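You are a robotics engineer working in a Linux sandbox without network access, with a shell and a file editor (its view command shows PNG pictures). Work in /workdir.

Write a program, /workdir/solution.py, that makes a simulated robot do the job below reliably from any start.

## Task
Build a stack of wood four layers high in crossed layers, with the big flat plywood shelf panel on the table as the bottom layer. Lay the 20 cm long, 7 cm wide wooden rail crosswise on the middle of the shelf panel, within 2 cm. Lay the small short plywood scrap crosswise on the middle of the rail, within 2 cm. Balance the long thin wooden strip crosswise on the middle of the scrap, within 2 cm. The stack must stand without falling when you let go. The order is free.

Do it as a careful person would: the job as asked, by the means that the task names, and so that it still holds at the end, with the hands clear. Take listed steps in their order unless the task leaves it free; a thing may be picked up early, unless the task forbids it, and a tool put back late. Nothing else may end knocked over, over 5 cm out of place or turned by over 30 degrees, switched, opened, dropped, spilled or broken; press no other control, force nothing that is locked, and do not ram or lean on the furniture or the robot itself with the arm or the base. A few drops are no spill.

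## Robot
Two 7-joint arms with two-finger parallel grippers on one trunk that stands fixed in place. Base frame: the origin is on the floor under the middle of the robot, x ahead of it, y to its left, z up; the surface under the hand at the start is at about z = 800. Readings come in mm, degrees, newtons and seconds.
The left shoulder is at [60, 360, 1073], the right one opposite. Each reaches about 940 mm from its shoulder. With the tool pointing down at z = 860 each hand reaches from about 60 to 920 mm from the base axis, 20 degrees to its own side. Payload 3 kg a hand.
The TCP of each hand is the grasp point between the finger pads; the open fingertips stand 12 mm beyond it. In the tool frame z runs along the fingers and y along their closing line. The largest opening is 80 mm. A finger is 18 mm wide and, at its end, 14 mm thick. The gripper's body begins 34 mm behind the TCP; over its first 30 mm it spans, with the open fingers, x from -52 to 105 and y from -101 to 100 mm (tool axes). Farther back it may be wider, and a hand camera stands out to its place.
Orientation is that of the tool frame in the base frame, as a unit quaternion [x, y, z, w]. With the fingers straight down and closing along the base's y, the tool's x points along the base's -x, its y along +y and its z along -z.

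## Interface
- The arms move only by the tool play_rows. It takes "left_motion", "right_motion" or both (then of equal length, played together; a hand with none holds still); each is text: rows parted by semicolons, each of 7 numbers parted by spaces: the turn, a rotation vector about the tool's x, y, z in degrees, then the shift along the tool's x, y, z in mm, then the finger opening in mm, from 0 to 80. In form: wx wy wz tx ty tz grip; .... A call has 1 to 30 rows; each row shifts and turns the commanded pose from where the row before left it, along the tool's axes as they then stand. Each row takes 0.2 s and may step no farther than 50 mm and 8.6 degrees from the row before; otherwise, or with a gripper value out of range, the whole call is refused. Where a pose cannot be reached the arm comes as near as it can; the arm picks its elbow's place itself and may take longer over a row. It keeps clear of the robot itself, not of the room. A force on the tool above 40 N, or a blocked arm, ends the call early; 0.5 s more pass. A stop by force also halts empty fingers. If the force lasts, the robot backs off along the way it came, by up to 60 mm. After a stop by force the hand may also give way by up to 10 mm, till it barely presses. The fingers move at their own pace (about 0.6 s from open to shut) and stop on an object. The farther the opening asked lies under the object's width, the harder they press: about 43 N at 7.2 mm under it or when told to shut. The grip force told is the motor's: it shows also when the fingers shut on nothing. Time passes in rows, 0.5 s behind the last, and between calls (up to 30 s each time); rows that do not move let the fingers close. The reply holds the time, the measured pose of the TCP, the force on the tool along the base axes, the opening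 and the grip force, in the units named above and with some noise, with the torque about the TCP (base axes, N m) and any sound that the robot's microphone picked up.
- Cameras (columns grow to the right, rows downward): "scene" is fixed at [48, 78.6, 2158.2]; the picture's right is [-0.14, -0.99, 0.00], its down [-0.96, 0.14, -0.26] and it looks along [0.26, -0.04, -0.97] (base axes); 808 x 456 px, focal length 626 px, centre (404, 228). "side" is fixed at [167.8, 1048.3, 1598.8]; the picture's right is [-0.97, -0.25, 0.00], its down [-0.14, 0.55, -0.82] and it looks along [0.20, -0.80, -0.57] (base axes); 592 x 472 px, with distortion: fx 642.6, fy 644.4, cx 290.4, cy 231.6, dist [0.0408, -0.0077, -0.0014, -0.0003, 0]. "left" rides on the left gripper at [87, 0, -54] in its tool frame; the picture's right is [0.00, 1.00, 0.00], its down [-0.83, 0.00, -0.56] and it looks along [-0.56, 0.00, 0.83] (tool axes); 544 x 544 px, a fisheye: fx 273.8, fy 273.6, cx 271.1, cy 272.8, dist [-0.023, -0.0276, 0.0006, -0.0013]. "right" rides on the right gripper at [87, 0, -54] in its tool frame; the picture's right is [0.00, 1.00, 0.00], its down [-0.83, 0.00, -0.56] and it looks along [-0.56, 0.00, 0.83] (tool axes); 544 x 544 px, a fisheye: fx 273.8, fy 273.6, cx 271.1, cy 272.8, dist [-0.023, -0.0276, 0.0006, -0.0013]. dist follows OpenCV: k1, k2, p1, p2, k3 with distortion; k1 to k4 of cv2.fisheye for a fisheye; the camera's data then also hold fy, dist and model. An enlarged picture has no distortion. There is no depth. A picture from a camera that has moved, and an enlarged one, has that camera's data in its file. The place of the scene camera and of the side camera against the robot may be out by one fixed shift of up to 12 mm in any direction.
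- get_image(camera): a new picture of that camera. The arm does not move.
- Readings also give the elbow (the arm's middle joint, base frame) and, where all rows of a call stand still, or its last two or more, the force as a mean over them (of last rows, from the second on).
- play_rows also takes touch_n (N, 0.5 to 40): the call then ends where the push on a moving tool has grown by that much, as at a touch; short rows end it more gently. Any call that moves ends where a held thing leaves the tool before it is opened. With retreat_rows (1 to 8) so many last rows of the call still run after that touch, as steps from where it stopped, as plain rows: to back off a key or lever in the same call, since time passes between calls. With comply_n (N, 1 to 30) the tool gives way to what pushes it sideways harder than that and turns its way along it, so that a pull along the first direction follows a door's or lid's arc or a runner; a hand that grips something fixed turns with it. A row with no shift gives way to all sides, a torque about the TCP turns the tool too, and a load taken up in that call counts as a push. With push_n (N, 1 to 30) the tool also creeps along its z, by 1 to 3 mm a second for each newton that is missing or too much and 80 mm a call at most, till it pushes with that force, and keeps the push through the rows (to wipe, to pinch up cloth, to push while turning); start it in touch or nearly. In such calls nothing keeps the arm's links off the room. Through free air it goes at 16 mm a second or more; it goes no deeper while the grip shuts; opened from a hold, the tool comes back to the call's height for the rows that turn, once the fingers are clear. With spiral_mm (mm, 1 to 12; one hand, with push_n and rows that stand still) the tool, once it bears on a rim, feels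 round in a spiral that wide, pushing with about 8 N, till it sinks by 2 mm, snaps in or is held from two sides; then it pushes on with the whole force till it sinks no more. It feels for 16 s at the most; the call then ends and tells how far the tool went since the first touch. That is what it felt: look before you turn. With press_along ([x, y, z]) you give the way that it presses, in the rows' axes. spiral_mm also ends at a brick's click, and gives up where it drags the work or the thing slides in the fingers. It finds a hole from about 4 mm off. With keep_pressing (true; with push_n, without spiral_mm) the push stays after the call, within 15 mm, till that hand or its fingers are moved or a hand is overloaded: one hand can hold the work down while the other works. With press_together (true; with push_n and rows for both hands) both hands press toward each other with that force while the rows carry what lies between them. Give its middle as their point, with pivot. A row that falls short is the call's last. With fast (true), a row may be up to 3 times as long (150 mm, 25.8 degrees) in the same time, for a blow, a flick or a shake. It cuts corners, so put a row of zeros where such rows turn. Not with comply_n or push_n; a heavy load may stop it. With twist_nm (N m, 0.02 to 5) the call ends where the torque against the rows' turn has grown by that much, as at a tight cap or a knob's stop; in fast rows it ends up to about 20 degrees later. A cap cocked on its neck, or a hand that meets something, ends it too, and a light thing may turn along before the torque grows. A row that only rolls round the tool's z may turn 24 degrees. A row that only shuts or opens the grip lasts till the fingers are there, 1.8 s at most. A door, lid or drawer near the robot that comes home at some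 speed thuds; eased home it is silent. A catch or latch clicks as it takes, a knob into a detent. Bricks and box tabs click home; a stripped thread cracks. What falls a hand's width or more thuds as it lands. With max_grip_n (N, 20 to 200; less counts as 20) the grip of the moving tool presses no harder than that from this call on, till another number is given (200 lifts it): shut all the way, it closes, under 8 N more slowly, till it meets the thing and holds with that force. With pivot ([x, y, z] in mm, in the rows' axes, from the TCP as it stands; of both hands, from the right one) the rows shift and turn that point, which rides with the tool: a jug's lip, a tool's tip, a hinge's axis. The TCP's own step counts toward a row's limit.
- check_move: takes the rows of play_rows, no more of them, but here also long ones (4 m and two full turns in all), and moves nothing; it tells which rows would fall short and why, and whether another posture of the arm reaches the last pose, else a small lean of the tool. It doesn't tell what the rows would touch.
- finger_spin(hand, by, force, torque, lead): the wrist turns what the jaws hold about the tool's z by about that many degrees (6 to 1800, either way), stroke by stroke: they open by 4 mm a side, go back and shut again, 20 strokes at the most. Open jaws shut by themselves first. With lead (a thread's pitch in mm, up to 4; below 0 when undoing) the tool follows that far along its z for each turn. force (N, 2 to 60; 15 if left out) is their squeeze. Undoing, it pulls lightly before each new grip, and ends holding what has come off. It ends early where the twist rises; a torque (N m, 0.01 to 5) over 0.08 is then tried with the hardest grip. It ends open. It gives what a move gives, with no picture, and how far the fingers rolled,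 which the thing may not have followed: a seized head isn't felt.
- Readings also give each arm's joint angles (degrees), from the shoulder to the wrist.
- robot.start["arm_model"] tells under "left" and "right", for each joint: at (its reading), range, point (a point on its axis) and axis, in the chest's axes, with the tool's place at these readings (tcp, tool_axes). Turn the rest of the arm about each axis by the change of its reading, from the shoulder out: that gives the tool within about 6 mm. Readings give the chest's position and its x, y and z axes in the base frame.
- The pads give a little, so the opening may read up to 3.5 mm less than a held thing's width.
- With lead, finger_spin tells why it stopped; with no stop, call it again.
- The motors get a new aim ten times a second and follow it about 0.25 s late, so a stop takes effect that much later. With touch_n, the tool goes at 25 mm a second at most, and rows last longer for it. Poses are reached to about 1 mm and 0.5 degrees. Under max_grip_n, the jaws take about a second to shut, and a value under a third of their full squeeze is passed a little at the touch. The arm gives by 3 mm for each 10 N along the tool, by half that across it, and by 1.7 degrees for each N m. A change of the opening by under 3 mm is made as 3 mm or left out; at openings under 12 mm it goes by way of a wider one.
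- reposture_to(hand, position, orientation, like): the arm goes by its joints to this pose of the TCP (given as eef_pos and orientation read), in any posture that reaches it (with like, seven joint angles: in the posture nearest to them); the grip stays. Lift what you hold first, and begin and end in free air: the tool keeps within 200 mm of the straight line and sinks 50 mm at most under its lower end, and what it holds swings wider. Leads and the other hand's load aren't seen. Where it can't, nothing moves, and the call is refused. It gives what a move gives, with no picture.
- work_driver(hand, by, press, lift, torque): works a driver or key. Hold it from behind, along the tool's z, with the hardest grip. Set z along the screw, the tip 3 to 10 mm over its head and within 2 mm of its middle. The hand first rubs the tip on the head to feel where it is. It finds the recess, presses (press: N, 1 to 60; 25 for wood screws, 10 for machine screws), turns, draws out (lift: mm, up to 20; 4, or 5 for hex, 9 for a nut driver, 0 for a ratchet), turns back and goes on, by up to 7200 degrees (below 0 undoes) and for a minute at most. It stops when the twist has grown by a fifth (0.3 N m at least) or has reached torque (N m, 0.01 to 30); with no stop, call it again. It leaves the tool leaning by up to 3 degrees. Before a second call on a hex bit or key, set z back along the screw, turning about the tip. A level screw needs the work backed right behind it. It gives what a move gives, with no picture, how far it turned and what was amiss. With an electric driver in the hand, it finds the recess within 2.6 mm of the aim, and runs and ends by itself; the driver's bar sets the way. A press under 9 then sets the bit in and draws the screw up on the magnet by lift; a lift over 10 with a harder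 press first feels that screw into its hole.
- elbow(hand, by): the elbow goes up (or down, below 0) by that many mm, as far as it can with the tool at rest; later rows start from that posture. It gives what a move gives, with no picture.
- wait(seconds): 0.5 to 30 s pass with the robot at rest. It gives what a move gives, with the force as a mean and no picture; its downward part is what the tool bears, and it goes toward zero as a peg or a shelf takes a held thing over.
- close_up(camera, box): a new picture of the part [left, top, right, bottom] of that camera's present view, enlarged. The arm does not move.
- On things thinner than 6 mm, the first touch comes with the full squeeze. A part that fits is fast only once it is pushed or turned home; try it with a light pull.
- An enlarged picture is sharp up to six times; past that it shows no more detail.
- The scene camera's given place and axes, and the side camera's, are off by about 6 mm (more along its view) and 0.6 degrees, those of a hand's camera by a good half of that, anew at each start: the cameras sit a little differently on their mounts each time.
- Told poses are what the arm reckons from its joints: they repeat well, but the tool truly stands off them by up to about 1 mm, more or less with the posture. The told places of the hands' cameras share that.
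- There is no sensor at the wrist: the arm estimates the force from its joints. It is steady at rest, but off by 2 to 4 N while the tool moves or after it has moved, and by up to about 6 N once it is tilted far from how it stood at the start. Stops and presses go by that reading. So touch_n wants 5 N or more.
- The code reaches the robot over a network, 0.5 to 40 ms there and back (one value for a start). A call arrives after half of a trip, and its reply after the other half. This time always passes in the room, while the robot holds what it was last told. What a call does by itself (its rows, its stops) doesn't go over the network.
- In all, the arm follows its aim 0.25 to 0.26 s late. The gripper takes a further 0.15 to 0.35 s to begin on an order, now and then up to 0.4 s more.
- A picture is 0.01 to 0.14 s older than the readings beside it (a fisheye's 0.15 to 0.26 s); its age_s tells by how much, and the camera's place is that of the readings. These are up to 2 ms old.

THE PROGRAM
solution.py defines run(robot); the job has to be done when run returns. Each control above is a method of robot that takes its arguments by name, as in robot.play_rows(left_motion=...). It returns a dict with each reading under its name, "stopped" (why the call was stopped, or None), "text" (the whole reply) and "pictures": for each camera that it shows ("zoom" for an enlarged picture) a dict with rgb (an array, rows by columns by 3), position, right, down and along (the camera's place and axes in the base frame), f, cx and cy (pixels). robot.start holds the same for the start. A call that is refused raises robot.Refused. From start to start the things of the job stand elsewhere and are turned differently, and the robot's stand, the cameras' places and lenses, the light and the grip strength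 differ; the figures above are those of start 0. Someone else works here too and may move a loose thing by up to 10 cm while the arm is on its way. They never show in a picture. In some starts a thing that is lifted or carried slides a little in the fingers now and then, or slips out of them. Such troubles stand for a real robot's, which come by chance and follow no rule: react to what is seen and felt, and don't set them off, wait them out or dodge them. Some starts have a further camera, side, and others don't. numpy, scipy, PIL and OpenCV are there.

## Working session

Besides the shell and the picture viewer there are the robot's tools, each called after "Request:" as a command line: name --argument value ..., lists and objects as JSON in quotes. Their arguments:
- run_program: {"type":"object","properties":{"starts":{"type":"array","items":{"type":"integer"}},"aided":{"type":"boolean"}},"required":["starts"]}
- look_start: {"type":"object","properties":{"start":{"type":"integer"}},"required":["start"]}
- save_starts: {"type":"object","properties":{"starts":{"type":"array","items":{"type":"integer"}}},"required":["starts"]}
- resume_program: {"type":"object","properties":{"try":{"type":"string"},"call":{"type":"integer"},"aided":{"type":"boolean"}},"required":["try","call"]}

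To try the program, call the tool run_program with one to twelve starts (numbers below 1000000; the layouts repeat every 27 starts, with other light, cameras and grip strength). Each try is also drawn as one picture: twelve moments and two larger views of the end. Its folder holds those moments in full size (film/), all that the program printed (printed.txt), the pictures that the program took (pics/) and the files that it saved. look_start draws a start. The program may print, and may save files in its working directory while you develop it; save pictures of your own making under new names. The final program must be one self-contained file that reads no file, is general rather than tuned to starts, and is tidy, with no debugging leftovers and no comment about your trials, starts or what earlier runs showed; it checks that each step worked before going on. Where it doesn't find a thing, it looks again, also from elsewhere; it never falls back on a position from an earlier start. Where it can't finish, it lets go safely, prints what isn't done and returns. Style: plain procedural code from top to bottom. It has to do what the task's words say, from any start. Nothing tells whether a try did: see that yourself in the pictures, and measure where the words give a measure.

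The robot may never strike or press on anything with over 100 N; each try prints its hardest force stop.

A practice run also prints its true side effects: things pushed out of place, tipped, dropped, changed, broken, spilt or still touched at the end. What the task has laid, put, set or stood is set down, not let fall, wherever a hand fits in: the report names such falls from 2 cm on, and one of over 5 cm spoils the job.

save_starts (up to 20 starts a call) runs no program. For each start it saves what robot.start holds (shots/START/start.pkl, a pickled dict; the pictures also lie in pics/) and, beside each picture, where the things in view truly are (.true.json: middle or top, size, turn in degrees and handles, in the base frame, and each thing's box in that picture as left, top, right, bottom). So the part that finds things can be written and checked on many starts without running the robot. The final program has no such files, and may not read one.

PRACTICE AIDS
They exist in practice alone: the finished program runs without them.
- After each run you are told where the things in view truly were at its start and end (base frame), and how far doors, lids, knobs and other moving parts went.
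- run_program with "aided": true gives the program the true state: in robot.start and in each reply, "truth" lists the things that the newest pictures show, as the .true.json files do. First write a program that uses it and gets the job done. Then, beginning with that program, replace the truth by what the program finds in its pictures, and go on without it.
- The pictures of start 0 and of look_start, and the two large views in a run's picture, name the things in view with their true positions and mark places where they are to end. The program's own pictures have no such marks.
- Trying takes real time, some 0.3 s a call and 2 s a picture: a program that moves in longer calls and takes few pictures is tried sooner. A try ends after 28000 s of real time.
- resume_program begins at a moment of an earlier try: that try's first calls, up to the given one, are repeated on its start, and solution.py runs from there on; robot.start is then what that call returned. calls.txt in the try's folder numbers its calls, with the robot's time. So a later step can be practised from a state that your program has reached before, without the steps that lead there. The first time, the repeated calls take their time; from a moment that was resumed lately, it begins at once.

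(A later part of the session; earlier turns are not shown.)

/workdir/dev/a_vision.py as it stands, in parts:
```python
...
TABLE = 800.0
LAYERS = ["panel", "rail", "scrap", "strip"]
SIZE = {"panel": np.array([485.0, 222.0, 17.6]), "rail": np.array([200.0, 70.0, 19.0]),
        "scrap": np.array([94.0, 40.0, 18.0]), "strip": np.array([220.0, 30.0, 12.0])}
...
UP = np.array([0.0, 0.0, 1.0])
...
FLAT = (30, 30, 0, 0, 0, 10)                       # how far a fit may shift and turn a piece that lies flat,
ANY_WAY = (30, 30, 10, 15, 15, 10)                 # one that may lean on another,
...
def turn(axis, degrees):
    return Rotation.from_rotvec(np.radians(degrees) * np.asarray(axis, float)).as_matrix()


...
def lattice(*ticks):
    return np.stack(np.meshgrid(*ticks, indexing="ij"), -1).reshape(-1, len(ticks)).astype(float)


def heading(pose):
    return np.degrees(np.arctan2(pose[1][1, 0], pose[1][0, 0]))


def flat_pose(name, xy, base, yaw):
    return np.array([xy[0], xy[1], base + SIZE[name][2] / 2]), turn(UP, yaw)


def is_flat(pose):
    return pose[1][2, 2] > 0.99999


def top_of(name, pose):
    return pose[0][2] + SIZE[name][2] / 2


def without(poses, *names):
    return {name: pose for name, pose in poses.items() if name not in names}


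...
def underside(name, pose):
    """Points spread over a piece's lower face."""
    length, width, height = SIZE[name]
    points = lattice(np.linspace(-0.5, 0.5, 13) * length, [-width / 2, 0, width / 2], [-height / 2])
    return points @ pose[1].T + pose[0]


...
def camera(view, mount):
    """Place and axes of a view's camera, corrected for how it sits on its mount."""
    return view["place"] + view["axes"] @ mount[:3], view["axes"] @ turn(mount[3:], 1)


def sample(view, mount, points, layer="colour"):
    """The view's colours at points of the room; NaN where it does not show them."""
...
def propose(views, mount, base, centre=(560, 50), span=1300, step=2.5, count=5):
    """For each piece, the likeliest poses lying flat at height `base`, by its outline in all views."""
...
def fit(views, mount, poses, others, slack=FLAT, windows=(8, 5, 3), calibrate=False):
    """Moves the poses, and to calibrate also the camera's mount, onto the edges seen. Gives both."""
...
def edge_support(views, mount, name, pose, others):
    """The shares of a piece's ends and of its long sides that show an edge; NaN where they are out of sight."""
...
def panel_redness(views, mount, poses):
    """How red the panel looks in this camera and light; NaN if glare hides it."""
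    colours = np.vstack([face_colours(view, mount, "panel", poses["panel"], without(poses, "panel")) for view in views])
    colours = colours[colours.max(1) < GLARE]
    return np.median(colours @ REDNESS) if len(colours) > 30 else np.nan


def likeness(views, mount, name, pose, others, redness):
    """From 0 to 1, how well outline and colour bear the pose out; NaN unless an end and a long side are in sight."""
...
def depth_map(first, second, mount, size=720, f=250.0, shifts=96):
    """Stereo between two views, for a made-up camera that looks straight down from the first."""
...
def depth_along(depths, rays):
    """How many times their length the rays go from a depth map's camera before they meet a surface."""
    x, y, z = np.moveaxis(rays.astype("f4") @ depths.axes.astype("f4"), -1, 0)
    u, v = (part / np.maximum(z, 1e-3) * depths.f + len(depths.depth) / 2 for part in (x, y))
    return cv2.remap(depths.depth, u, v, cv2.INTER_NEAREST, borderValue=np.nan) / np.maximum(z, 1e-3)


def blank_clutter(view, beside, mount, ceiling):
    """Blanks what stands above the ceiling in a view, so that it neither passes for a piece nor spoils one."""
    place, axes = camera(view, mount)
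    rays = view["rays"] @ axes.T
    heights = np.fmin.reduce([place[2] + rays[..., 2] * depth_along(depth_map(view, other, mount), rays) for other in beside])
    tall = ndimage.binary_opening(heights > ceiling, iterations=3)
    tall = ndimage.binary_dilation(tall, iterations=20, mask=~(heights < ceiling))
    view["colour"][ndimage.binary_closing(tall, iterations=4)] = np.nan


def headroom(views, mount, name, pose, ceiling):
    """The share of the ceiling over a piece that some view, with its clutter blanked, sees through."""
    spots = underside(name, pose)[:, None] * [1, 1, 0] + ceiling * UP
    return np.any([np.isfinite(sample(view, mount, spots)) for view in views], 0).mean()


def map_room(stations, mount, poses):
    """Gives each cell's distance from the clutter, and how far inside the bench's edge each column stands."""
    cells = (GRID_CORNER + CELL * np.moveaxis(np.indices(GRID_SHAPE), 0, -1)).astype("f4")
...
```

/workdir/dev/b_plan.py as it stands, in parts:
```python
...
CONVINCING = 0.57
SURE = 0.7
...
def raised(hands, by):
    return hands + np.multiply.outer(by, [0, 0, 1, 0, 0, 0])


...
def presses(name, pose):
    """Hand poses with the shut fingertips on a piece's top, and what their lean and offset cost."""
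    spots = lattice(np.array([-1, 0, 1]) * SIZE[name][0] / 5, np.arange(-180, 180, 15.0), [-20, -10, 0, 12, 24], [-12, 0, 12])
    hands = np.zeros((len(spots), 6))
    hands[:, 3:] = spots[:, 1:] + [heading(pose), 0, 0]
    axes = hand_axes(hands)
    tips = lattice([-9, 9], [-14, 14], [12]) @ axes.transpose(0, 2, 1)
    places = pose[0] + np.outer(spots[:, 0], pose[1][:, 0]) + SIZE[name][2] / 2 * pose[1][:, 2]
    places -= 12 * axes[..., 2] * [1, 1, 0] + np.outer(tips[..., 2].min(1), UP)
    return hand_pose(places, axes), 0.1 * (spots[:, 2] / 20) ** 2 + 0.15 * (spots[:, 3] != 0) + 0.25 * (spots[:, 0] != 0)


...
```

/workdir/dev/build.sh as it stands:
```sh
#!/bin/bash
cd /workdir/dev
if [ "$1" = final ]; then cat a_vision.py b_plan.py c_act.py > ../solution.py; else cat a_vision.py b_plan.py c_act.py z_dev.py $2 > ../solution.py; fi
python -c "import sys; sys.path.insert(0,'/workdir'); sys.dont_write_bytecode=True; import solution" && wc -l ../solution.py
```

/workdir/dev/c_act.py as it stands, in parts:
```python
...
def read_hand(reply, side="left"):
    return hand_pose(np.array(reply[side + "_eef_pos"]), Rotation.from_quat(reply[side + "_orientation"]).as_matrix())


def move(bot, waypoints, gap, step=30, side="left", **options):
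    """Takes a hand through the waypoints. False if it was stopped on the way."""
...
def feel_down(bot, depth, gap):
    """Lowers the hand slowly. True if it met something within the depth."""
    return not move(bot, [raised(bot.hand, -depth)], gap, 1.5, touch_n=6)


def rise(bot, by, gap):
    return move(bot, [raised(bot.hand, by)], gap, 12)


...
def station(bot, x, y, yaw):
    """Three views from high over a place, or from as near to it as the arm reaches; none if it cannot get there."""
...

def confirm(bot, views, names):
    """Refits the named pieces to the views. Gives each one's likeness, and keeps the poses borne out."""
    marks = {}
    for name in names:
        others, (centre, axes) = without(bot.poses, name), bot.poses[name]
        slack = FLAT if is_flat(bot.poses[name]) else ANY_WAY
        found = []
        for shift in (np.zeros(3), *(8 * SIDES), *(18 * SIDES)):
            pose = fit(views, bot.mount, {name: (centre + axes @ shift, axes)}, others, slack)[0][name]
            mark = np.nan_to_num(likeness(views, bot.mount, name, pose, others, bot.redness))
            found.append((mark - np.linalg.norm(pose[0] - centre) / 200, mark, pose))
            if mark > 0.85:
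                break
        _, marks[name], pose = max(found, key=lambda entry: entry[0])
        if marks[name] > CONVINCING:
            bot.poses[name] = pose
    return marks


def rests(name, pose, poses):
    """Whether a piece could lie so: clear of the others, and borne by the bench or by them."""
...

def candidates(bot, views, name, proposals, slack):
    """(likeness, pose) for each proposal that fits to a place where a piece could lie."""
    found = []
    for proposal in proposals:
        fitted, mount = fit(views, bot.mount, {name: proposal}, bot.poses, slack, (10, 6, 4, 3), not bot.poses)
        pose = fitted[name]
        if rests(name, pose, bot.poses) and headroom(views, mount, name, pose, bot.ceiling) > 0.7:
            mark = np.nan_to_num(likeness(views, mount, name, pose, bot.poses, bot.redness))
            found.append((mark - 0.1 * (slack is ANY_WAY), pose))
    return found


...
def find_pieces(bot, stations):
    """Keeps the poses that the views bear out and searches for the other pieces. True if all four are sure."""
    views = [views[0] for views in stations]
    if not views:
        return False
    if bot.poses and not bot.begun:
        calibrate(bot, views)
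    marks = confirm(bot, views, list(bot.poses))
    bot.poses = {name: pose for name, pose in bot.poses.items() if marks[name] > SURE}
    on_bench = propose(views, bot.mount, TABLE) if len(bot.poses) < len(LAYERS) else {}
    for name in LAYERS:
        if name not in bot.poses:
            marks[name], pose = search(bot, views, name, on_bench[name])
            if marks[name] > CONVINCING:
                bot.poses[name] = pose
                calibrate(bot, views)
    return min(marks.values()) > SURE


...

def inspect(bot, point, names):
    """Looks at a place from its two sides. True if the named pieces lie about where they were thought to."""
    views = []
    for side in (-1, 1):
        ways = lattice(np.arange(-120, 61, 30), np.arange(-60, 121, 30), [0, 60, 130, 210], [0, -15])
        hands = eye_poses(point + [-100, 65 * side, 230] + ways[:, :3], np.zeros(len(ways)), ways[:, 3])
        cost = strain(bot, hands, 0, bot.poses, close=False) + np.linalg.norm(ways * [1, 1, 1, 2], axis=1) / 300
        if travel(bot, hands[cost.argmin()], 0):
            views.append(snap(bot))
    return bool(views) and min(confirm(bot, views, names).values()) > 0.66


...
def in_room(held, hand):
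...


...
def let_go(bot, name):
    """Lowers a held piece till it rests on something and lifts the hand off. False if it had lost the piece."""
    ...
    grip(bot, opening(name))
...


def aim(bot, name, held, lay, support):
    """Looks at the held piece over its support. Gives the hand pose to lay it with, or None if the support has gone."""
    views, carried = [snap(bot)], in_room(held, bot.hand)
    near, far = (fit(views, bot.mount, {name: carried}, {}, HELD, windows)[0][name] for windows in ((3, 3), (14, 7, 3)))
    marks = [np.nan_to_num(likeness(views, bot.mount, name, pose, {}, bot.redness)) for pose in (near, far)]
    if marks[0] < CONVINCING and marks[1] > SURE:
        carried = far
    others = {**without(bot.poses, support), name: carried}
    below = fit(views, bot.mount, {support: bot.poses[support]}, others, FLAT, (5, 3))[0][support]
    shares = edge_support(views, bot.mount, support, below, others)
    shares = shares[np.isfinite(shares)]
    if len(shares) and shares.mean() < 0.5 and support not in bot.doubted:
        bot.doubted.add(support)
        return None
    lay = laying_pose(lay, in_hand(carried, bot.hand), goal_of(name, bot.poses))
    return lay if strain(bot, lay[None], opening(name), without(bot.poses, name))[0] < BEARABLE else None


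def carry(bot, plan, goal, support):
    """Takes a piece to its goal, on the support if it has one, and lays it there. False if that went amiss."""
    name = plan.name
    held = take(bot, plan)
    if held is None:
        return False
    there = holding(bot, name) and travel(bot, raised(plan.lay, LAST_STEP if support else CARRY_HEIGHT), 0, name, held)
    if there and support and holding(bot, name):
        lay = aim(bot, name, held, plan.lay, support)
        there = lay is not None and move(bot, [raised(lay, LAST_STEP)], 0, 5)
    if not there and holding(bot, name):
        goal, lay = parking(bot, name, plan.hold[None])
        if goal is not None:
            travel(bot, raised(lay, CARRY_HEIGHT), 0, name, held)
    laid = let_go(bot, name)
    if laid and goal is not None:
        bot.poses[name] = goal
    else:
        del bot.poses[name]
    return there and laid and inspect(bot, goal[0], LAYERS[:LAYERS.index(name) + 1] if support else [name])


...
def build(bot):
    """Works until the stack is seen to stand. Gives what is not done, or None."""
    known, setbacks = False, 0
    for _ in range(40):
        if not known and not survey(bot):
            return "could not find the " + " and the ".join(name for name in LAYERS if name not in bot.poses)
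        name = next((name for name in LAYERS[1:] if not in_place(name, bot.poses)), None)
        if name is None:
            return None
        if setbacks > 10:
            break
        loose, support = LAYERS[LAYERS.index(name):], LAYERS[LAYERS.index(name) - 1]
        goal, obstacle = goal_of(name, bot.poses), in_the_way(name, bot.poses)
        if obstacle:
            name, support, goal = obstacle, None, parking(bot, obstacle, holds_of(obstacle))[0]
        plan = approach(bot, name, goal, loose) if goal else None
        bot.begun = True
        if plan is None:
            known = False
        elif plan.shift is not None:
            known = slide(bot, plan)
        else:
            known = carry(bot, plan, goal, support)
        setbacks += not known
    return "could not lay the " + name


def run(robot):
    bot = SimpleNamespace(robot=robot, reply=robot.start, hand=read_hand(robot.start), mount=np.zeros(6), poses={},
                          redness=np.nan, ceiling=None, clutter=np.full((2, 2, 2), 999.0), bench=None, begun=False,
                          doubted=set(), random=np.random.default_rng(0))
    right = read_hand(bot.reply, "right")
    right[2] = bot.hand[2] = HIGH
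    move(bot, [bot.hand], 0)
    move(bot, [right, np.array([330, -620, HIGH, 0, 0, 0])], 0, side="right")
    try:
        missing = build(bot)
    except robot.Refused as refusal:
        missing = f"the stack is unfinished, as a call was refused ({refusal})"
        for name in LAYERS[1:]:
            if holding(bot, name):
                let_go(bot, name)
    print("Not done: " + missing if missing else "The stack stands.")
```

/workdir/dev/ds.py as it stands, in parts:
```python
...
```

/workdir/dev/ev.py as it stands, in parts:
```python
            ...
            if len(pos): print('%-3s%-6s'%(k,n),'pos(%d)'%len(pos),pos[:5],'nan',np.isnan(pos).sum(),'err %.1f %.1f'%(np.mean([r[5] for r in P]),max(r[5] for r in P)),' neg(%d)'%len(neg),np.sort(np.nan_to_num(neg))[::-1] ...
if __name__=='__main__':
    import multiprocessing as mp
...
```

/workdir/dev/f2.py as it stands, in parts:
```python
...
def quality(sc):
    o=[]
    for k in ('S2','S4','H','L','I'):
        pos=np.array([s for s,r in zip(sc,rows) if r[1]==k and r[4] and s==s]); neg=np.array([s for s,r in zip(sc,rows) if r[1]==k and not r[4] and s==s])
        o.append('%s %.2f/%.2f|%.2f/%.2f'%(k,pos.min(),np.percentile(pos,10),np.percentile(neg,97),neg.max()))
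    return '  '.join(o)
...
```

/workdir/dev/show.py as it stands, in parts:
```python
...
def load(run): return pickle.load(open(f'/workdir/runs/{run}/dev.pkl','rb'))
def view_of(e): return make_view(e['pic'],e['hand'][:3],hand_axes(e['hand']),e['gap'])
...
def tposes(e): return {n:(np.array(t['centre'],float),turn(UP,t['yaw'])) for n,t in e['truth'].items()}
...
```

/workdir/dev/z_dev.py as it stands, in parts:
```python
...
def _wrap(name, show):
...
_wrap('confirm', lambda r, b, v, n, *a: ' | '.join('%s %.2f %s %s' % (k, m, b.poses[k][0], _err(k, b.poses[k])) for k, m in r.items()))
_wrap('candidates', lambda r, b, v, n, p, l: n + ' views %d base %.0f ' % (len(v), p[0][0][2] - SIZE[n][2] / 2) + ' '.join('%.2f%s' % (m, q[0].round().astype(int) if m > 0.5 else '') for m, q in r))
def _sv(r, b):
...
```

Request:
resume_program --try "011_start65" --call 145 --aided true

```text
start 65: the program ran to its end; ended at 291 s after 8 calls; force stops 1, the hardest at 41 N; side effects: trim strip is still touched; picture: runs/012_start65/film.png
truly, at the start (base frame, mm): fir rail middle [343.0, 185.0, 809.0], turned -180.0 degrees; plywood shelf panel middle [313.0, -192.0, 809.0], turned 85.0 degrees; plywood scrap middle [391.0, 368.0, 809.0], turned -180.0 degrees; fir trim strip middle [478.0, 267.0, 806.0], turned 180.0 degrees; brad nailer middle [556.0, 59.0, 966.0], turned 78.0 degrees; beige brad nailer trigger middle [550.0, 31.0, 960.0], slid to -0.0 (shut 0.0, open 7.0); pack two left latch middle [506.0, 17.0, 824.0], turned to -0.0 degrees (shut 0.0, open 8.0); beige brad nailer depth dial middle [597.0, 149.0, 1068.0], turned to 90.0 degrees (shut 0.0, open 180.0); beige brad nailer safety tip middle [582.0, 182.0, 1058.0], slid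 to -0.0 (shut 0.0, open 7.0); battery pack middle [545.0, 9.0, 821.0], turned 78.0 degrees; beige impact driver square bit middle [677.0, 42.0, 1008.0], turned to 0.0 degrees (shut 0.0, open 360.0); pack two right latch middle [584.0, 1.0, 824.0], turned to -0.0 degrees (shut 0.0, open 8.0); tape measure middle [515.0, 165.0, 833.0], turned 160.0 degrees; screw carton lid middle [656.0, 217.0, 1035.0], turned to 147.1 degrees (shut 0.0, open 175.0); glue bottle middle [645.0, -56.0, 817.0], turned -12.0 degrees; glue bottle cap middle [659.0, 10.0, 817.0], turned -12.0 degrees
truly, at the end (base frame, mm): fir rail middle [311.0, -190.0, 827.0], turned 175.0 degrees; plywood shelf panel middle [313.0, -192.0, 809.0], turned 85.0 degrees; plywood scrap middle [312.0, -188.0, 845.0], turned 85.0 degrees; fir trim strip middle [486.0, 286.0, 806.0], turned -178.0 degrees; tape measure middle [515.0, 165.0, 833.0], turned 160.0 degrees; pack two left latch middle [506.0, 17.0, 824.0], turned to -0.0 degrees (shut 0.0, open 8.0); beige brad nailer safety tip middle [582.0, 182.0, 1058.0], slid to -0.0 (shut 0.0, open 7.0); screw carton middle [738.0, 199.0, 903.0], turned 77.0 degrees; screw carton lid middle [656.0, 217.0, 1035.0], turned to 147.1 degrees (shut 0.0, open 175.0); battery pack middle [545.0, 9.0, 821.0], turned 78.0 degrees; beige brad nailer trigger middle [550.0, 31.0, 960.0], slid to -0.0 (shut 0.0, open 7.0); pack two right latch middle [584.0, 1.0, 824.0], turned to -0.0 degrees (shut 0.0, open 8.0); beige brad nailer depth dial middle [597.0, 149.0, 1068.0], turned to 90.0 degrees (shut 0.0, open 180.0); brad nailer middle [556.0, 59.0, 966.0], turned 78.0 degrees; glue bottle cap middle [659.0, 10.0, 817.0], turned -12.0 degrees; screw carton second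 flap middle [749.0, 243.0, 1023.0], turned to 36.0 degrees (shut 0.0, open 170.0)
truly, parts that move: beige brad nailer trigger slides from 0 (shut) to 7 (open) mm: -0 at the start, -0 to -0 on the way, -0 at the end; pack two left latch turns from 0 (shut) to 8 (open) degrees: -0 at the start, -0 to -0 on the way, -0 at the end; beige brad nailer depth dial turns from 0 (shut) to 180 (open) degrees: 90 at the start, 90 to 90 on the way, 90 at the end; beige brad nailer safety tip slides from 0 (shut) to 7 (open) mm: -0 at the start, -0 to -0 on the way, -0 at the end; beige impact driver square bit turns from 0 (shut) to 360 (open) degrees: 0 at the start, 0 to 0 on the way, 0 at the end; pack two right latch turns from 0 (shut) to 8 (open) degrees: -0 at the start, -0 to -0 on the way, -0 at the end; screw carton lid turns from 0 (shut) to 175 (open) degrees: 147.1 at the start, 147.1 to 147.1 on the way, 147.1 at the end; screw carton second flap turns from 0 (shut) to 170 (open) degrees: 36 at the start, 36 to 36 on the way, 36 at the end
time: 281.9
left_eef_pos: [479.5, 266.6, 823.6]
left_orientation: [0.381, 0.925, 0.0, -0.001]
left_wrist_force: [-0.3, -0.8, 0.3]
left_moment: [0.11, -0.07, 0.07]
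left_finger_gap: 0.0
left_gripper_force: 25.5
left_joint angles: [36.7, 11.8, -21.6, 150.1, 13.1, 19.5, -41.6]
left_elbow: [190.1, 301.0, 1367.0]
right_eef_pos: [329.7, -619.8, 1229.7]
right_orientation: [0.0, 1.0, -0.001, 0.002]
right_wrist_force: [-1.6, -2.2, -2.1]
right_moment: [0.13, -0.23, 0.07]
right_finger_gap: 0.0
right_gripper_force: 24.0
right_joint angles: [20.3, -50.6, -40.7, 125.1, -30.5, 96.3, -12.2]
right_elbow: [-113.1, -481.1, 1322.1]
left joints allow a turn about the tool's z of: [180.0, -200.0]
chest position: [0.1, -0.0, 1073.0]
chest axes: [[1.0, 0.0, 0.0], [0.0, 1.0, 0.0], [0.0, 0.0, 1.0]]
stopped in row 9 (left hand): the force on the tool changed by as much as was asked; the commanded pose now lies on t
0 [ 4.795e+02  2.666e+02  8.236e+02 -4.480e+01  1.000e-01 -0.000e+00] [-2.0, -0.3, 6.3] [0.14, -0.05, 0.07] 0.0 25.8 None
2 [ 4.800e+02  2.671e+02  8.236e+02 -4.480e+01 -0.000e+00 -1.000e-01] [-3.1, -4.4, 11.0] [0.11, -0.01, 0.07] 0.0 25.4 None
4 [ 4.819e+02  2.710e+02  8.235e+02 -4.480e+01 -1.000e-01  0.000e+00] [-2.4, -1.6, 15.6] [0.15, -0.04, 0.12] 0.0 25.9 None
6 [ 4.819e+02  2.710e+02  8.235e+02 -4.480e+01 -1.000e-01  0.000e+00] [-3.0, -3.9, 20.5] [0.15, -0.01, 0.13] 0.0 25.8 None
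9 [ 4.836e+02  2.751e+02  8.236e+02 -4.470e+01  2.000e-01 -1.000e-01] [-6.3, -5.0, 24.8] [0.03, -0.15, 0.24] 0.0 26.0 None
12 [483.8 275.6 823.5 -44.9   0.    0. ] [-7.4, -8.6, 30.2] [-0.1, -0.08, 0.29] 0.0 25.7 None
16 [486.1 280.1 823.7 -45.    0.    0. ] [-6.8, -9.9, 35.5] [-0.12, 0.11, 0.25] 0.0 25.4 None
20 [ 4.875e+02  2.836e+02  8.236e+02 -4.460e+01 -0.000e+00 -1.000e-01] [1.9, 0.4, 2.4] [-0.12, 0.15, -0.02] 5.8 6.0 stopped in row 2 (left hand): the force on the tool passed its limit at 41 N (the readings are from after the stop); the commanded pose is now the measured one
```

```bash
cd /workdir/dev && cat > /tmp/t_slide.py <<'E'

def run(robot):
    np.set_printoptions(suppress=True)
    bot = SimpleNamespace(robot=robot, reply=robot.start, hand=read_hand(robot.start))
    print(robot.start["text"][-400:])
    p = raised(bot.hand, -2)
    d = np.array([23, 55.4, 0, 0, 0, 0])
    ok = move(bot, [p, p + d], 0, 5)
    print(bot.hand.round(1), bot.reply["left_wrist_force"], bot.reply["left_moment"], bot.reply["left_finger_gap"], bot.reply["left_gripper_force"], bot.reply["stopped"])
    print(bot.reply["text"][-500:])
    print({k: v for k, v in bot.reply.items() if k not in ("text", "pictures", "truth")}.keys())
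E
cat a_vision.py b_plan.py c_act.py /tmp/t_slide.py > ../solution.py
```

```text
(no output)
```

Request:
resume_program --try "011_start65" --call 145

```text
start 65: the program ran to its end; ended at 283 s after 1 calls; force stops 1, the hardest at 40 N; side effects: trim strip is still touched; picture: runs/013_start65/film.png
truly, at the start (base frame, mm): fir rail middle [343.0, 185.0, 809.0], turned -180.0 degrees; plywood shelf panel middle [313.0, -192.0, 809.0], turned 85.0 degrees; plywood scrap middle [391.0, 368.0, 809.0], turned -180.0 degrees; fir trim strip middle [478.0, 267.0, 806.0], turned 180.0 degrees; brad nailer middle [556.0, 59.0, 966.0], turned 78.0 degrees; beige brad nailer trigger middle [550.0, 31.0, 960.0], slid to -0.0 (shut 0.0, open 7.0); pack two left latch middle [506.0, 17.0, 824.0], turned to -0.0 degrees (shut 0.0, open 8.0); beige brad nailer depth dial middle [597.0, 149.0, 1068.0], turned to 90.0 degrees (shut 0.0, open 180.0); beige brad nailer safety tip middle [582.0, 182.0, 1058.0], slid to -0.0 (shut 0.0, open 7.0); battery pack middle [545.0, 9.0, 821.0], turned 78.0 degrees; beige impact driver square bit middle [677.0, 42.0, 1008.0], turned to 0.0 degrees (shut 0.0, open 360.0); pack two right latch middle [584.0, 1.0, 824.0], turned to -0.0 degrees (shut 0.0, open 8.0); tape measure middle [515.0, 165.0, 833.0], turned 160.0 degrees; screw carton lid middle [656.0, 217.0, 1035.0], turned to 147.1 degrees (shut 0.0, open 175.0); glue bottle middle [645.0, -56.0, 817.0], turned -12.0 degrees; glue bottle cap middle [659.0, 10.0, 817.0], turned -12.0 degrees
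truly, at the end (base frame, mm): fir rail middle [311.0, -190.0, 827.0], turned 175.0 degrees; plywood shelf panel middle [313.0, -192.0, 809.0], turned 85.0 degrees; plywood scrap middle [312.0, -188.0, 845.0], turned 85.0 degrees; fir trim strip middle [479.0, 268.0, 806.0], turned 180.0 degrees; tape measure middle [515.0, 165.0, 833.0], turned 160.0 degrees; pack two left latch middle [506.0, 17.0, 824.0], turned to -0.0 degrees (shut 0.0, open 8.0); battery pack middle [545.0, 9.0, 821.0], turned 78.0 degrees; beige brad nailer safety tip middle [582.0, 182.0, 1058.0], slid to -0.0 (shut 0.0, open 7.0); screw carton middle [738.0, 199.0, 903.0], turned 77.0 degrees; screw carton lid middle [656.0, 217.0, 1035.0], turned to 147.1 degrees (shut 0.0, open 175.0); beige brad nailer trigger middle [550.0, 31.0, 960.0], slid to -0.0 (shut 0.0, open 7.0); pack two right latch middle [584.0, 1.0, 824.0], turned to -0.0 degrees (shut 0.0, open 8.0); brad nailer middle [556.0, 59.0, 966.0], turned 78.0 degrees; beige brad nailer depth dial middle [597.0, 149.0, 1068.0], turned to 90.0 degrees (shut 0.0, open 180.0); glue bottle cap middle [659.0, 10.0, 817.0], turned -12.0 degrees; screw carton second flap middle [749.0, 243.0, 1023.0], turned to 36.0 degrees (shut 0.0, open 170.0)
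truly, parts that move: beige brad nailer trigger slides from 0 (shut) to 7 (open) mm: -0 at the start, -0 to -0 on the way, -0 at the end; pack two left latch turns from 0 (shut) to 8 (open) degrees: -0 at the start, -0 to -0 on the way, -0 at the end; beige brad nailer depth dial turns from 0 (shut) to 180 (open) degrees: 90 at the start, 90 to 90 on the way, 90 at the end; beige brad nailer safety tip slides from 0 (shut) to 7 (open) mm: -0 at the start, -0 to -0 on the way, -0 at the end; beige impact driver square bit turns from 0 (shut) to 360 (open) degrees: 0 at the start, 0 to 0 on the way, 0 at the end; pack two right latch turns from 0 (shut) to 8 (open) degrees: -0 at the start, -0 to -0 on the way, -0 at the end; screw carton lid turns from 0 (shut) to 175 (open) degrees: 147.1 at the start, 147.1 to 147.1 on the way, 147.1 at the end; screw carton second flap turns from 0 (shut) to 170 (open) degrees: 36 at the start, 36 to 36 on the way, 36 at the end
.6, -40.7, 125.1, -30.5, 96.3, -12.2]
right_elbow: [-113.1, -481.1, 1322.1]
left joints allow a turn about the tool's z of: [180.0, -200.0]
chest position: [0.1, -0.0, 1073.0]
chest axes: [[1.0, 0.0, 0.0], [0.0, 1.0, 0.0], [0.0, 0.0, 1.0]]
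stopped in row 9 (left hand): the force on the tool changed by as much as was asked; the commanded pose now lies on the row's line, as far along as the tool got
[480.5 268.7 823.8 -44.7   0.1  -0. ] [0.3, -1.2, 1.2] [0.22, 0.0, 0.0] 0.8 2.0 stopped in row 4 (left hand): the force on the tool passed its limit at 40 N (the readings are from after the stop); the commanded pose is now the measured one

right_gripper_force: 24.5
right_joint angles: [20.3, -50.6, -40.7, 125.1, -30.5, 96.3, -12.2]
right_elbow: [-113.1, -481.1, 1322.1]
left joints allow a turn about the tool's z of: [180.0, -200.0]
chest position: [0.1, -0.1, 1073.0]
chest axes: [[1.0, 0.0, 0.0], [0.0, 1.0, 0.0001], [0.0, -0.0001, 1.0]]
stops so far: 1, the hardest at 40 N
stopped in row 4 (left hand): the force on the tool passed its limit at 40 N (the readings are from after the stop); the commanded pose is now the measured one
dict_keys(['stopped', 'time', 'left_eef_pos', 'left_orientation', 'left_wrist_force', 'left_moment', 'left_finger_gap', 'left_gripper_force', 'left_joint angles', 'left_elbow', 'right_eef_pos', 'right_orientation', 'right_wrist_force', 'right_moment', 'right_finger_gap', 'right_gripper_force', 'right_joint angles', 'right_elbow', "left joints allow a turn about the tool's z of", 'chest position', 'chest axes', 'stops so far', 'stopped in row 4 (left hand)'])
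```

```bash
cd /workdir/dev && cat > /tmp/t_slide.py <<'E'

def run(robot):
    np.set_printoptions(suppress=True)
    bot = SimpleNamespace(robot=robot, reply=robot.start, hand=read_hand(robot.start))
    d = np.array([23, 55.4, 0, 0, 0, 0]) * 0.6
    def strip():
        T = bot.reply.get("truth"); T = T["things"] if isinstance(T, dict) else T
        return [t["centre"] for t in T if "strip" in t["name"]]
    home = bot.hand.copy()
    for label, pitch, depth, step, opts in (("push", 0, 0, 5, dict(push_n=6)), ("slow", 0, 2, 2, {}), ("plain", 0, 2, 5, {}), ("lean", 10, 2, 5, {}), ("shallow", 0, 1, 5, {}), ("plain", 0, 2, 5, {})):
        for sign in (1, -1):
            h = bot.hand.copy(); h[2] = 832; h[4] = pitch
            move(bot, [raised(bot.hand, 8), h], 0, 5)
            feel_down(bot, 14, 0)
            a = bot.hand.copy()
            p = raised(bot.hand, -depth)
            goal = home + d if sign > 0 else home
            way = (goal - p) * [1, 1, 0, 0, 0, 0]
            ok = move(bot, [p, p + way], 0, step, **opts)
            print(label, sign, (bot.hand - a)[:3].round(1), bot.reply["left_wrist_force"], (bot.reply["stopped"] or "")[:70], strip())
    rise(bot, 40, 0)
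E
cat a_vision.py b_plan.py c_act.py /tmp/t_slide.py > ../solution.py
```

```text
(no output)
```

Request:
resume_program --try "011_start65" --call 145 --aided true

```text
start 65: the program ran to its end; ended at 360 s after 37 calls; force stops 2, the hardest at 40 N; side effects: none; picture: runs/014_start65/film.png
truly, at the start (base frame, mm): fir rail middle [343.0, 185.0, 809.0], turned -180.0 degrees; plywood shelf panel middle [313.0, -192.0, 809.0], turned 85.0 degrees; plywood scrap middle [391.0, 368.0, 809.0], turned -180.0 degrees; fir trim strip middle [478.0, 267.0, 806.0], turned 180.0 degrees; brad nailer middle [556.0, 59.0, 966.0], turned 78.0 degrees; beige brad nailer trigger middle [550.0, 31.0, 960.0], slid to -0.0 (shut 0.0, open 7.0); pack two left latch middle [506.0, 17.0, 824.0], turned to -0.0 degrees (shut 0.0, open 8.0); beige brad nailer depth dial middle [597.0, 149.0, 1068.0], turned to 90.0 degrees (shut 0.0, open 180.0); beige brad nailer safety tip middle [582.0, 182.0, 1058.0], slid to -0.0 (shut 0.0, open 7.0); battery pack middle [545.0, 9.0, 821.0], turned 78.0 degrees; beige impact driver square bit middle [677.0, 42.0, 1008.0], turned to 0.0 degrees (shut 0.0, open 360.0); pack two right latch middle [584.0, 1.0, 824.0], turned to -0.0 degrees (shut 0.0, open 8.0); tape measure middle [515.0, 165.0, 833.0], turned 160.0 degrees; screw carton lid middle [656.0, 217.0, 1035.0], turned to 147.1 degrees (shut 0.0, open 175.0); glue bottle middle [645.0, -56.0, 817.0], turned -12.0 degrees; glue bottle cap middle [659.0, 10.0, 817.0], turned -12.0 degrees
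truly, at the end (base frame, mm): fir rail middle [311.0, -190.0, 827.0], turned 175.0 degrees; plywood shelf panel middle [313.0, -192.0, 809.0], turned 85.0 degrees; plywood scrap middle [312.0, -188.0, 845.0], turned 85.0 degrees; fir trim strip middle [479.0, 257.0, 806.0], turned 172.0 degrees; tape measure middle [515.0, 165.0, 833.0], turned 160.0 degrees; beige brad nailer safety tip middle [582.0, 182.0, 1058.0], slid to -0.0 (shut 0.0, open 7.0); screw carton lid middle [656.0, 217.0, 1035.0], turned to 147.1 degrees (shut 0.0, open 175.0); pack two left latch middle [506.0, 17.0, 824.0], turned to -0.0 degrees (shut 0.0, open 8.0); beige brad nailer trigger middle [550.0, 31.0, 960.0], slid to -0.0 (shut 0.0, open 7.0); beige brad nailer depth dial middle [597.0, 149.0, 1068.0], turned to 90.0 degrees (shut 0.0, open 180.0); brad nailer middle [556.0, 59.0, 966.0], turned 78.0 degrees; screw carton middle [738.0, 199.0, 903.0], turned 77.0 degrees; battery pack middle [545.0, 9.0, 821.0], turned 78.0 degrees; pack two right latch middle [584.0, 1.0, 824.0], turned to -0.0 degrees (shut 0.0, open 8.0); screw carton second flap middle [749.0, 243.0, 1023.0], turned to 36.0 degrees (shut 0.0, open 170.0); glue bottle cap middle [659.0, 10.0, 817.0], turned -12.0 degrees
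truly, parts that move: beige brad nailer trigger slides from 0 (shut) to 7 (open) mm: -0 at the start, -0 to -0 on the way, -0 at the end; pack two left latch turns from 0 (shut) to 8 (open) degrees: -0 at the start, -0 to -0 on the way, -0 at the end; beige brad nailer depth dial turns from 0 (shut) to 180 (open) degrees: 90 at the start, 90 to 90 on the way, 90 at the end; beige brad nailer safety tip slides from 0 (shut) to 7 (open) mm: -0 at the start, -0 to -0 on the way, -0 at the end; beige impact driver square bit turns from 0 (shut) to 360 (open) degrees: 0 at the start, 0 to 0 on the way, 0 at the end; pack two right latch turns from 0 (shut) to 8 (open) degrees: -0 at the start, -0 to -0 on the way, -0 at the end; screw carton lid turns from 0 (shut) to 175 (open) degrees: 147.1 at the start, 147.1 to 147.1 on the way, 147.1 at the end; screw carton second flap turns from 0 (shut) to 170 (open) degrees: 36 at the start, 36 to 36 on the way, 36 at the end
push 1 [14.9 34.7  0.1] [-0.8, -1.6, 4.1]  [[491.0, 296.0, 806.0]]
push -1 [-13.1 -32.6   0.1] [1.1, 1.7, 6.0]  [[479.0, 264.0, 806.0]]
slow 1 [12.1 31.7  0. ] [0.1, -3.6, 6.1]  [[490.0, 296.0, 806.0]]
slow -1 [-12.1 -32.5   0.2] [2.5, 2.0, 6.0]  [[478.0, 264.0, 806.0]]
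plain 1 [13.9 32.7 -0.2] [-0.8, -2.4, 6.7]  [[489.0, 292.0, 806.0]]
plain -1 [-11.7 -33.3  -0.2] [1.2, 0.0, 3.8]  [[478.0, 260.0, 806.0]]
lean 1 [13.4 32.8  0. ] [-0.7, -0.6, 7.4]  [[491.0, 293.0, 806.0]]
lean -1 [-11.8 -32.6  -0.2] [2.2, 2.4, 4.9]  [[479.0, 261.0, 806.0]]
shallow 1 [ 7.2 19.9  0.4] [1.0, -0.4, 1.0] stopped in row 8 (left hand): the force on the tool passed its limit a [[482.0, 268.0, 806.0]]
shallow -1 [ -6.8 -19.1  -0.2] [2.4, 0.7, 4.2]  [[480.0, 259.0, 806.0]]
plain 1 [ 6.5 15.3  0. ] [0.0, -0.4, 1.2] stopped in row 7 (left hand): the force on the tool passed its limit a [[485.0, 273.0, 806.0]]
plain -1 [ -5.9 -15.2  -0.1] [1.2, 2.5, 5.7]  [[480.0, 257.0, 806.0]]
```

```bash
cd /workdir/dev && cat > t13.py <<'E'
from ds import *
import multiprocessing as mp,os
def heights_of(view,beside,mount):
    place, axes = camera(view, mount)
    rays = view["rays"] @ axes.T
    return np.fmin.reduce([place[2] + rays[..., 2] * depth_along(depth_map(view, other, mount), rays) for other in beside])
def one(run):
    d=load(run); S=d['pics'][:12]; T=tposes(S[11]); m=np.zeros(6); out={n:[] for n in LAYERS}; fl=[]
    for i in range(0,12,3):
        vs=[view_of(e) for e in S[i:i+3]]; h=heights_of(vs[0],vs[1:],m); vs[0]['h']=np.repeat(h[...,None],3,2).astype('f4')
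        for n,p in T.items():
            z=sample(vs[0],m,underside(n,p)+SIZE[n][2]*UP,'h')[:,0]
            out[n].append(np.mean(z>TABLE-30))
        if run.endswith('69'):
            z=sample(vs[0],m,underside('scrap',flat_pose('scrap',(250,-170),800,138))+18*UP,'h')[:,0]; fl.append(np.mean(z>TABLE-30))
    return run,out,fl
if __name__=='__main__':
    runs=[os.path.basename(r) for r in sorted(glob.glob('/workdir/runs/0*')) if os.path.basename(r)[:3] in('008','009','010','011')]
    for run,out,fl in mp.Pool(2).map(one,runs):
        print(run,' '.join('%s %.2f/%.2f'%(n,max(v[:2]),max(v)) for n,v in out.items()),np.round(fl,2).tolist() or '')
E
timeout 550 python t13.py
```

```text
008_start0 panel 0.92/0.92 rail 1.00/1.00 scrap 1.00/1.00 strip 1.00/1.00 
009_start13 panel 0.92/0.92 rail 1.00/1.00 scrap 1.00/1.00 strip 1.00/1.00 
009_start2 panel 1.00/1.00 rail 1.00/1.00 scrap 1.00/1.00 strip 0.87/1.00 
009_start21 panel 0.90/0.90 rail 1.00/1.00 scrap 1.00/1.00 strip 1.00/1.00 
009_start25 panel 0.87/0.87 rail 1.00/1.00 scrap 1.00/1.00 strip 1.00/1.00 
009_start26 panel 0.72/0.72 rail 1.00/1.00 scrap 1.00/1.00 strip 1.00/1.00 
009_start3 panel 0.90/0.90 rail 0.95/1.00 scrap 1.00/1.00 strip 1.00/1.00 
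009_start5 panel 0.79/0.79 rail 0.97/1.00 scrap 1.00/1.00 strip 0.97/0.97 
009_start6 panel 0.90/0.90 rail 1.00/1.00 scrap 0.00/1.00 strip 1.00/1.00 
010_start34 panel 0.95/0.95 rail 0.92/1.00 scrap 1.00/1.00 strip 1.00/1.00 
010_start44 panel 0.90/0.90 rail 0.95/1.00 scrap 1.00/1.00 strip 1.00/1.00 
010_start48 panel 0.87/0.87 rail 1.00/1.00 scrap 1.00/1.00 strip 1.00/1.00 
010_start52 panel 0.92/0.92 rail 1.00/1.00 scrap 1.00/1.00 strip 1.00/1.00 
010_start58 panel 0.82/0.82 rail 1.00/1.00 scrap 0.95/1.00 strip 1.00/1.00 
010_start62 panel 0.87/0.87 rail 1.00/1.00 scrap 0.90/1.00 strip 0.97/1.00 
010_start63 panel 1.00/1.00 rail 0.95/1.00 scrap 1.00/1.00 strip 0.95/0.95 
010_start64 panel 0.95/0.95 rail 1.00/1.00 scrap 1.00/1.00 strip 1.00/1.00 
011_start55 panel 0.95/0.95 rail 1.00/1.00 scrap 0.95/1.00 strip 0.95/1.00 
011_start61 panel 0.79/0.79 rail 0.97/1.00 scrap 1.00/1.00 strip 1.00/1.00 
011_start65 panel 0.79/0.79 rail 1.00/1.00 scrap 1.00/1.00 strip 1.00/1.00 
011_start68 panel 0.95/0.95 rail 0.90/0.97 scrap 0.74/1.00 strip 1.00/1.00 
011_start69 panel 1.00/1.00 rail 1.00/1.00 scrap 0.79/1.00 strip 1.00/1.00 [0.0, 0.0, 0.0, 0.08]
```

```bash
cd /workdir/dev && cat > t14.py <<'E'
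from ds import *
import os,re
np.set_printoptions(precision=2,suppress=True,linewidth=200)
runs=[os.path.basename(r) for r in sorted(glob.glob('/workdir/runs/0*')) if os.path.basename(r)[:3] in('008','009','010','011')]
P={n:[] for n in LAYERS}; N={n:[] for n in LAYERS}; rng=np.random.default_rng(0)
for run in runs:
    d=load(run); E={e['n']:e for e in d['pics']}
    for l in open(f'/workdir/runs/{run}/log.txt'):
        m=re.match(r'\[(\d+)\] aim',l)
        if not m: continue
        n=max(k for k in E if k<=int(m[1])); e=E[n]; v=view_of(e); T=tposes(e)
        name=min(LAYERS[1:],key=lambda k:np.linalg.norm(T[k][0]-e['hand'][:3])+abs(SIZE[k][1]-e['gap'])*10); sup=LAYERS[LAYERS.index(name)-1]
        def sc(pose):
            others={**without(e['poses'],sup),name:T[name]}
            b=fit([v],e['mount'],{sup:pose},others,FLAT,(5,3))[0][sup]
            s=edge_support([v],e['mount'],sup,b,others); s=s[np.isfinite(s)]
            return s.mean() if len(s) else np.nan
        p=e['poses'][sup]; P[sup].append(sc(p))
        for k in range(4):
            N[sup].append(sc((p[0]+turn(UP,rng.uniform(0,360))[:,0]*rng.uniform(30,90),p[1])))
for n in LAYERS[:3]:
    print(n,np.sort(P[n])); a=np.array(N[n]); print('  moved: nan',np.isnan(a).mean(),[(t,(a<t).mean().round(2)) for t in (0.1,0.2,0.3,0.4,0.5)])
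E
timeout 550 python t14.py
```

```text
panel [0.3  0.45 0.59 0.64 0.7  0.72 0.75 0.79 0.81 0.82 0.92 0.98 1.   1.   1.  ]
  moved: nan 0.0 [(0.1, np.float64(0.3)), (0.2, np.float64(0.63)), (0.3, np.float64(0.75)), (0.4, np.float64(0.85)), (0.5, np.float64(0.88))]
rail [0.95 0.95 0.99 0.99 1.   1.   1.   1.   1.   1.   1.   1.   1.  ]
  moved: nan 0.0 [(0.1, np.float64(0.0)), (0.2, np.float64(0.04)), (0.3, np.float64(0.27)), (0.4, np.float64(0.62)), (0.5, np.float64(0.87))]
scrap [0.5  0.88 0.99 1.   1.   1.   1.   1.   1.   1.   1.   1.   1.  ]
  moved: nan 0.1346153846153846 [(0.1, np.float64(0.04)), (0.2, np.float64(0.35)), (0.3, np.float64(0.71)), (0.4, np.float64(0.77)), (0.5, np.float64(0.81))]
```

```bash
cd /workdir/dev && cp a_vision.py old/a_vision_5.py; cp b_plan.py old/b_plan_5.py; cp c_act.py old/c_act_5.py; python - <<'E'
import re
def sub(path, old, new):
    s=open(path).read(); assert s.count(old)==1,(path,old,s.count(old)); open(path,'w').write(s.replace(old,new))
A,B,C='a_vision.py','b_plan.py','c_act.py'
sub(A,'''    view["colour"][ndimage.binary_closing(tall, iterations=4)] = np.nan


def headroom(views, mount, name, pose, ceiling):
    """The share of the ceiling over a piece that some view, with its clutter blanked, sees through."""
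    spots = underside(name, pose)[:, None] * [1, 1, 0] + ceiling * UP
    return np.any([np.isfinite(sample(view, mount, spots)) for view in views], 0).mean()
''','''    view["colour"][ndimage.binary_closing(tall, iterations=4)] = np.nan
    view["above floor"] = np.where((heights > TABLE - 30)[..., None], view["colour"], np.nan)


def stereo_allows(views, mount, name, pose, ceiling):
    """Whether views with their clutter blanked show more than floor at a piece's place, and free air over it."""
    foot = underside(name, pose)
    solid = np.any([np.isfinite(sample(view, mount, foot + SIZE[name][2] * UP, "above floor")) for view in views], 0)
    free = np.any([np.isfinite(sample(view, mount, foot * [1, 1, 0] + ceiling * UP)) for view in views], 0)
    return solid.mean() > 0.3 and free.mean() > 0.7
''')
sub(B,'''    """Hand poses with the shut fingertips on a piece's top, and what their lean and offset cost."""
    spots = lattice(np.array([-1, 0, 1]) * SIZE[name][0] / 5, np.arange(-180, 180, 15.0), [-20, -10, 0, 12, 24], [-12, 0, 12])
''','''    """Hand poses with an edge of the shut fingertips on a piece's top, and what their lean and offset cost."""
    spots = lattice(np.array([-1, 0, 1]) * SIZE[name][0] / 5, np.arange(-180, 180, 15), [-20, -10, 0, 12, 24], [-12, 0, 12])
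    spots = spots[spots[:, 2:].any(1)]
''')
s=open(C).read()
a=s.index('def candidates('); b=s.index('def inspect(')
s=s[:a]+'''def candidates(bot, views, name, proposals, slack, bonus=0.0):
    """(likeness, pose) for each proposal that fits to a place where a piece could lie."""
    found = []
    for proposal in proposals:
        fitted, mount = fit(views, bot.mount, {name: proposal}, bot.poses, slack, (10, 6, 4, 3), not bot.calibrated)
        pose = fitted[name]
        if rests(name, pose, bot.poses) and stereo_allows(views, mount, name, pose, bot.ceiling):
            found.append((np.nan_to_num(likeness(views, mount, name, pose, bot.poses, bot.redness)) + bonus, pose))
    return found


def search(bot, views, name, on_bench):
    """The likeliest pose of a piece, as (likeness, pose): where it was, on the bench, on another piece, or leaning."""
    found = [(0, None)] + candidates(bot, views, name, on_bench, FLAT)
    if name in bot.expected:
        found += candidates(bot, views, name, [bot.expected[name]], slack_of(bot.expected[name]), 0.1)
    supports = [(top_of(other, pose), pose[0], SIZE[other][0] + SIZE[name][0] + 60)
                for other, pose in bot.poses.items() if is_flat(pose) and name != "panel"]
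    for sunk, slack, bonus in ((0, FLAT, 0), (9, ANY_WAY, -0.1)):
        for top, centre, span in supports:
            if max(mark for mark, _ in found) < 0.8 and top < bot.ceiling - 20:
                proposals = propose(views, bot.mount, top - sunk, centre, span)[name]
                found += candidates(bot, views, name, proposals, slack, bonus)
    return max(found, key=lambda entry: entry[0])


def calibrate(bot, views):
    """Refits the pieces that lie flat, with the camera's mount until work has begun, and notes the wood's colour."""
    flat = {name: pose for name, pose in bot.poses.items() if is_flat(pose)}
    if flat:
        flat, bot.mount = fit(views, bot.mount, flat, bot.poses, FLAT, (6, 4, 3), not bot.begun)
        bot.poses.update(flat)
        bot.calibrated = True
    if "panel" in bot.poses:
        bot.redness = panel_redness(views, bot.mount, bot.poses)


def find_pieces(bot, stations):
    """Keeps the poses that the stations' views bear out and searches for the other pieces. Names those in doubt."""
    views = [views[0] for views in stations]
    if not views:
        return LAYERS
    if not bot.begun:
        calibrate(bot, views)
    marks = confirm(bot, views, list(bot.poses))
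    bot.poses = {name: pose for name, pose in bot.poses.items() if marks[name] > SURE}
    on_bench = propose(views, bot.mount, TABLE, count=8) if len(bot.poses) < len(LAYERS) else {}
    for name in LAYERS:
        if name not in bot.poses:
            marks[name], pose = search(bot, views, name, on_bench[name])
            if marks[name] > CONVINCING:
                bot.poses[name] = pose
                calibrate(bot, views)
    return [name for name in LAYERS if marks[name] <= SURE]


def survey(bot):
    """Finds all the pieces and maps the clutter. False if a piece is nowhere to be seen."""
    bot.expected.update(bot.poses)
    bot.ceiling = max([TABLE + 20] + [top_of(*piece) for piece in bot.expected.items()]) + 30
    stations = station(bot, 330, 280, 0) + station(bot, 330, -60, 20)
    doubted = [] if bot.begun else find_pieces(bot, stations)
    x, y = max((pose[0][:2] for pose in bot.poses.values()), key=lambda xy: xy[0], default=(600, 250))
    x, y = (x + 150, max(y, 250)) if doubted else (x, y)
    stations += station(bot, x - 110, y - 50, 10) + station(bot, x, y + 120, -90)
    doubted = find_pieces(bot, stations)
    places = [(*bot.expected[name][0][:2], -45) for name in doubted if name in bot.expected]
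    for place in places + [(750, 300, -90), (500, 450, -45), (250, 100, 0), (500, -100, 0)]:
        if not doubted or len(bot.poses) == len(LAYERS) and len(stations) > 5:
            break
        bot.ceiling += 10 * (len(bot.poses) < len(LAYERS))
        stations += station(bot, *place)
        doubted = find_pieces(bot, stations)
    if len(bot.poses) < len(LAYERS):
        return False
    calibrate(bot, sum(stations, []))
    bot.clutter, bot.bench = map_room(stations, bot.mount, bot.poses)
    return True


'''+s[b:]
open(C,'w').write(s)
sub(C,'''        slack = FLAT if is_flat(bot.poses[name]) else ANY_WAY
        found = []
''','''        found = []
''')
sub(C,'''{name: (centre + axes @ shift, axes)}, others, slack)[0][name]''','''{name: (centre + axes @ shift, axes)}, others, slack_of(bot.poses[name]))[0][name]''')
sub(C,'''def confirm(bot''','''def slack_of(pose):
    return FLAT if is_flat(pose) else ANY_WAY


def confirm(bot''')
sub(C,'''    """Looks at a place from its two sides. True if the named pieces lie about where they were thought to."""''',
 '''    """Looks at a place from two sides. True if the named pieces, above all the last, lie about where they should."""''')
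sub(C,'''    return bool(views) and min(confirm(bot, views, names).values()) > 0.66
''','''    if not views:
        return False
    marks = confirm(bot, views, names)
    return min(marks.values()) > CONVINCING and marks[names[-1]] > SURE
''')
sub(C,'shares.mean() < 0.5 and','shares.mean() < 0.25 and')
sub(C,'''    laid = let_go(bot, name)
    if laid and goal is not None:
        bot.poses[name] = goal
    else:
        del bot.poses[name]
    return''','''    last_held = in_room(held, bot.hand)
    laid = let_go(bot, name)
    bot.poses[name] = goal if laid and goal else flat_pose(name, last_held[0], TABLE, heading(last_held))
    return''')
sub(C,'''        if not known and not survey(bot):
''','''        if not known and not (survey(bot) or survey(bot)):
''')
sub(C,'''bench=None, begun=False,
                          doubted=set(),''','''bench=None, begun=False,
                          expected={}, calibrated=False, doubted=set(),''')
sub('z_dev.py',"_wrap('candidates', lambda r, b, v, n, p, l:","_wrap('candidates', lambda r, b, v, n, p, l, *a:")
E
grep -n "begun" c_act.py
```

```text
80:    x, y = np.array([x, y]) + bot.begun * bot.random.uniform(-30, 30, 2)
152:    """Refits the pieces that lie flat, with the camera's mount until work has begun, and notes the wood's colour."""
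155:        flat, bot.mount = fit(views, bot.mount, flat, bot.poses, FLAT, (6, 4, 3), not bot.begun)
167:    if not bot.begun:
186:    doubted = [] if bot.begun else find_pieces(bot, stations)
356:        bot.begun = True
369:                          redness=np.nan, ceiling=None, clutter=np.full((2, 2, 2), 999.0), bench=None, begun=False,
```

```bash
cd /workdir/dev && python - <<'E'
def sub(path, old, new, n=1):
    s=open(path).read(); assert s.count(old)==n,(path,old,s.count(old)); open(path,'w').write(s.replace(old,new))
C='c_act.py'
sub(C,'bot.begun * bot.random.uniform','bool(bot.expected) * bot.random.uniform')
sub(C,'''    found = []
    for proposal in proposals:
        fitted, mount = fit(views, bot.mount, {name: proposal}, bot.poses, slack, (10, 6, 4, 3), not bot.calibrated)''','''    found, uncalibrated = [], not (bot.poses or bot.begun)
    for proposal in proposals:
        fitted, mount = fit(views, bot.mount, {name: proposal}, bot.poses, slack, (10, 6, 4, 3), uncalibrated)''')
sub(C,'        bot.calibrated = True\n','')
sub(C,'calibrated=False, doubted=set()','rechecked=set()')
sub(C,'bot.doubted','bot.rechecked',2)
sub(C,'''    if not views:
        return False
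    marks = confirm(bot, views, names)
    return min(marks.values()) > CONVINCING and marks[names[-1]] > SURE
''','''    return bool(views) and min(confirm(bot, views, names).values()) > CONVINCING
''')
sub(C,'''from two sides. True if the named pieces, above all the last, lie about where they should."""''','''from its two sides. True if the named pieces lie about where they were thought to."""''')
E
./build.sh dev y_drop.py
```

```text
1168 ../solution.py
```

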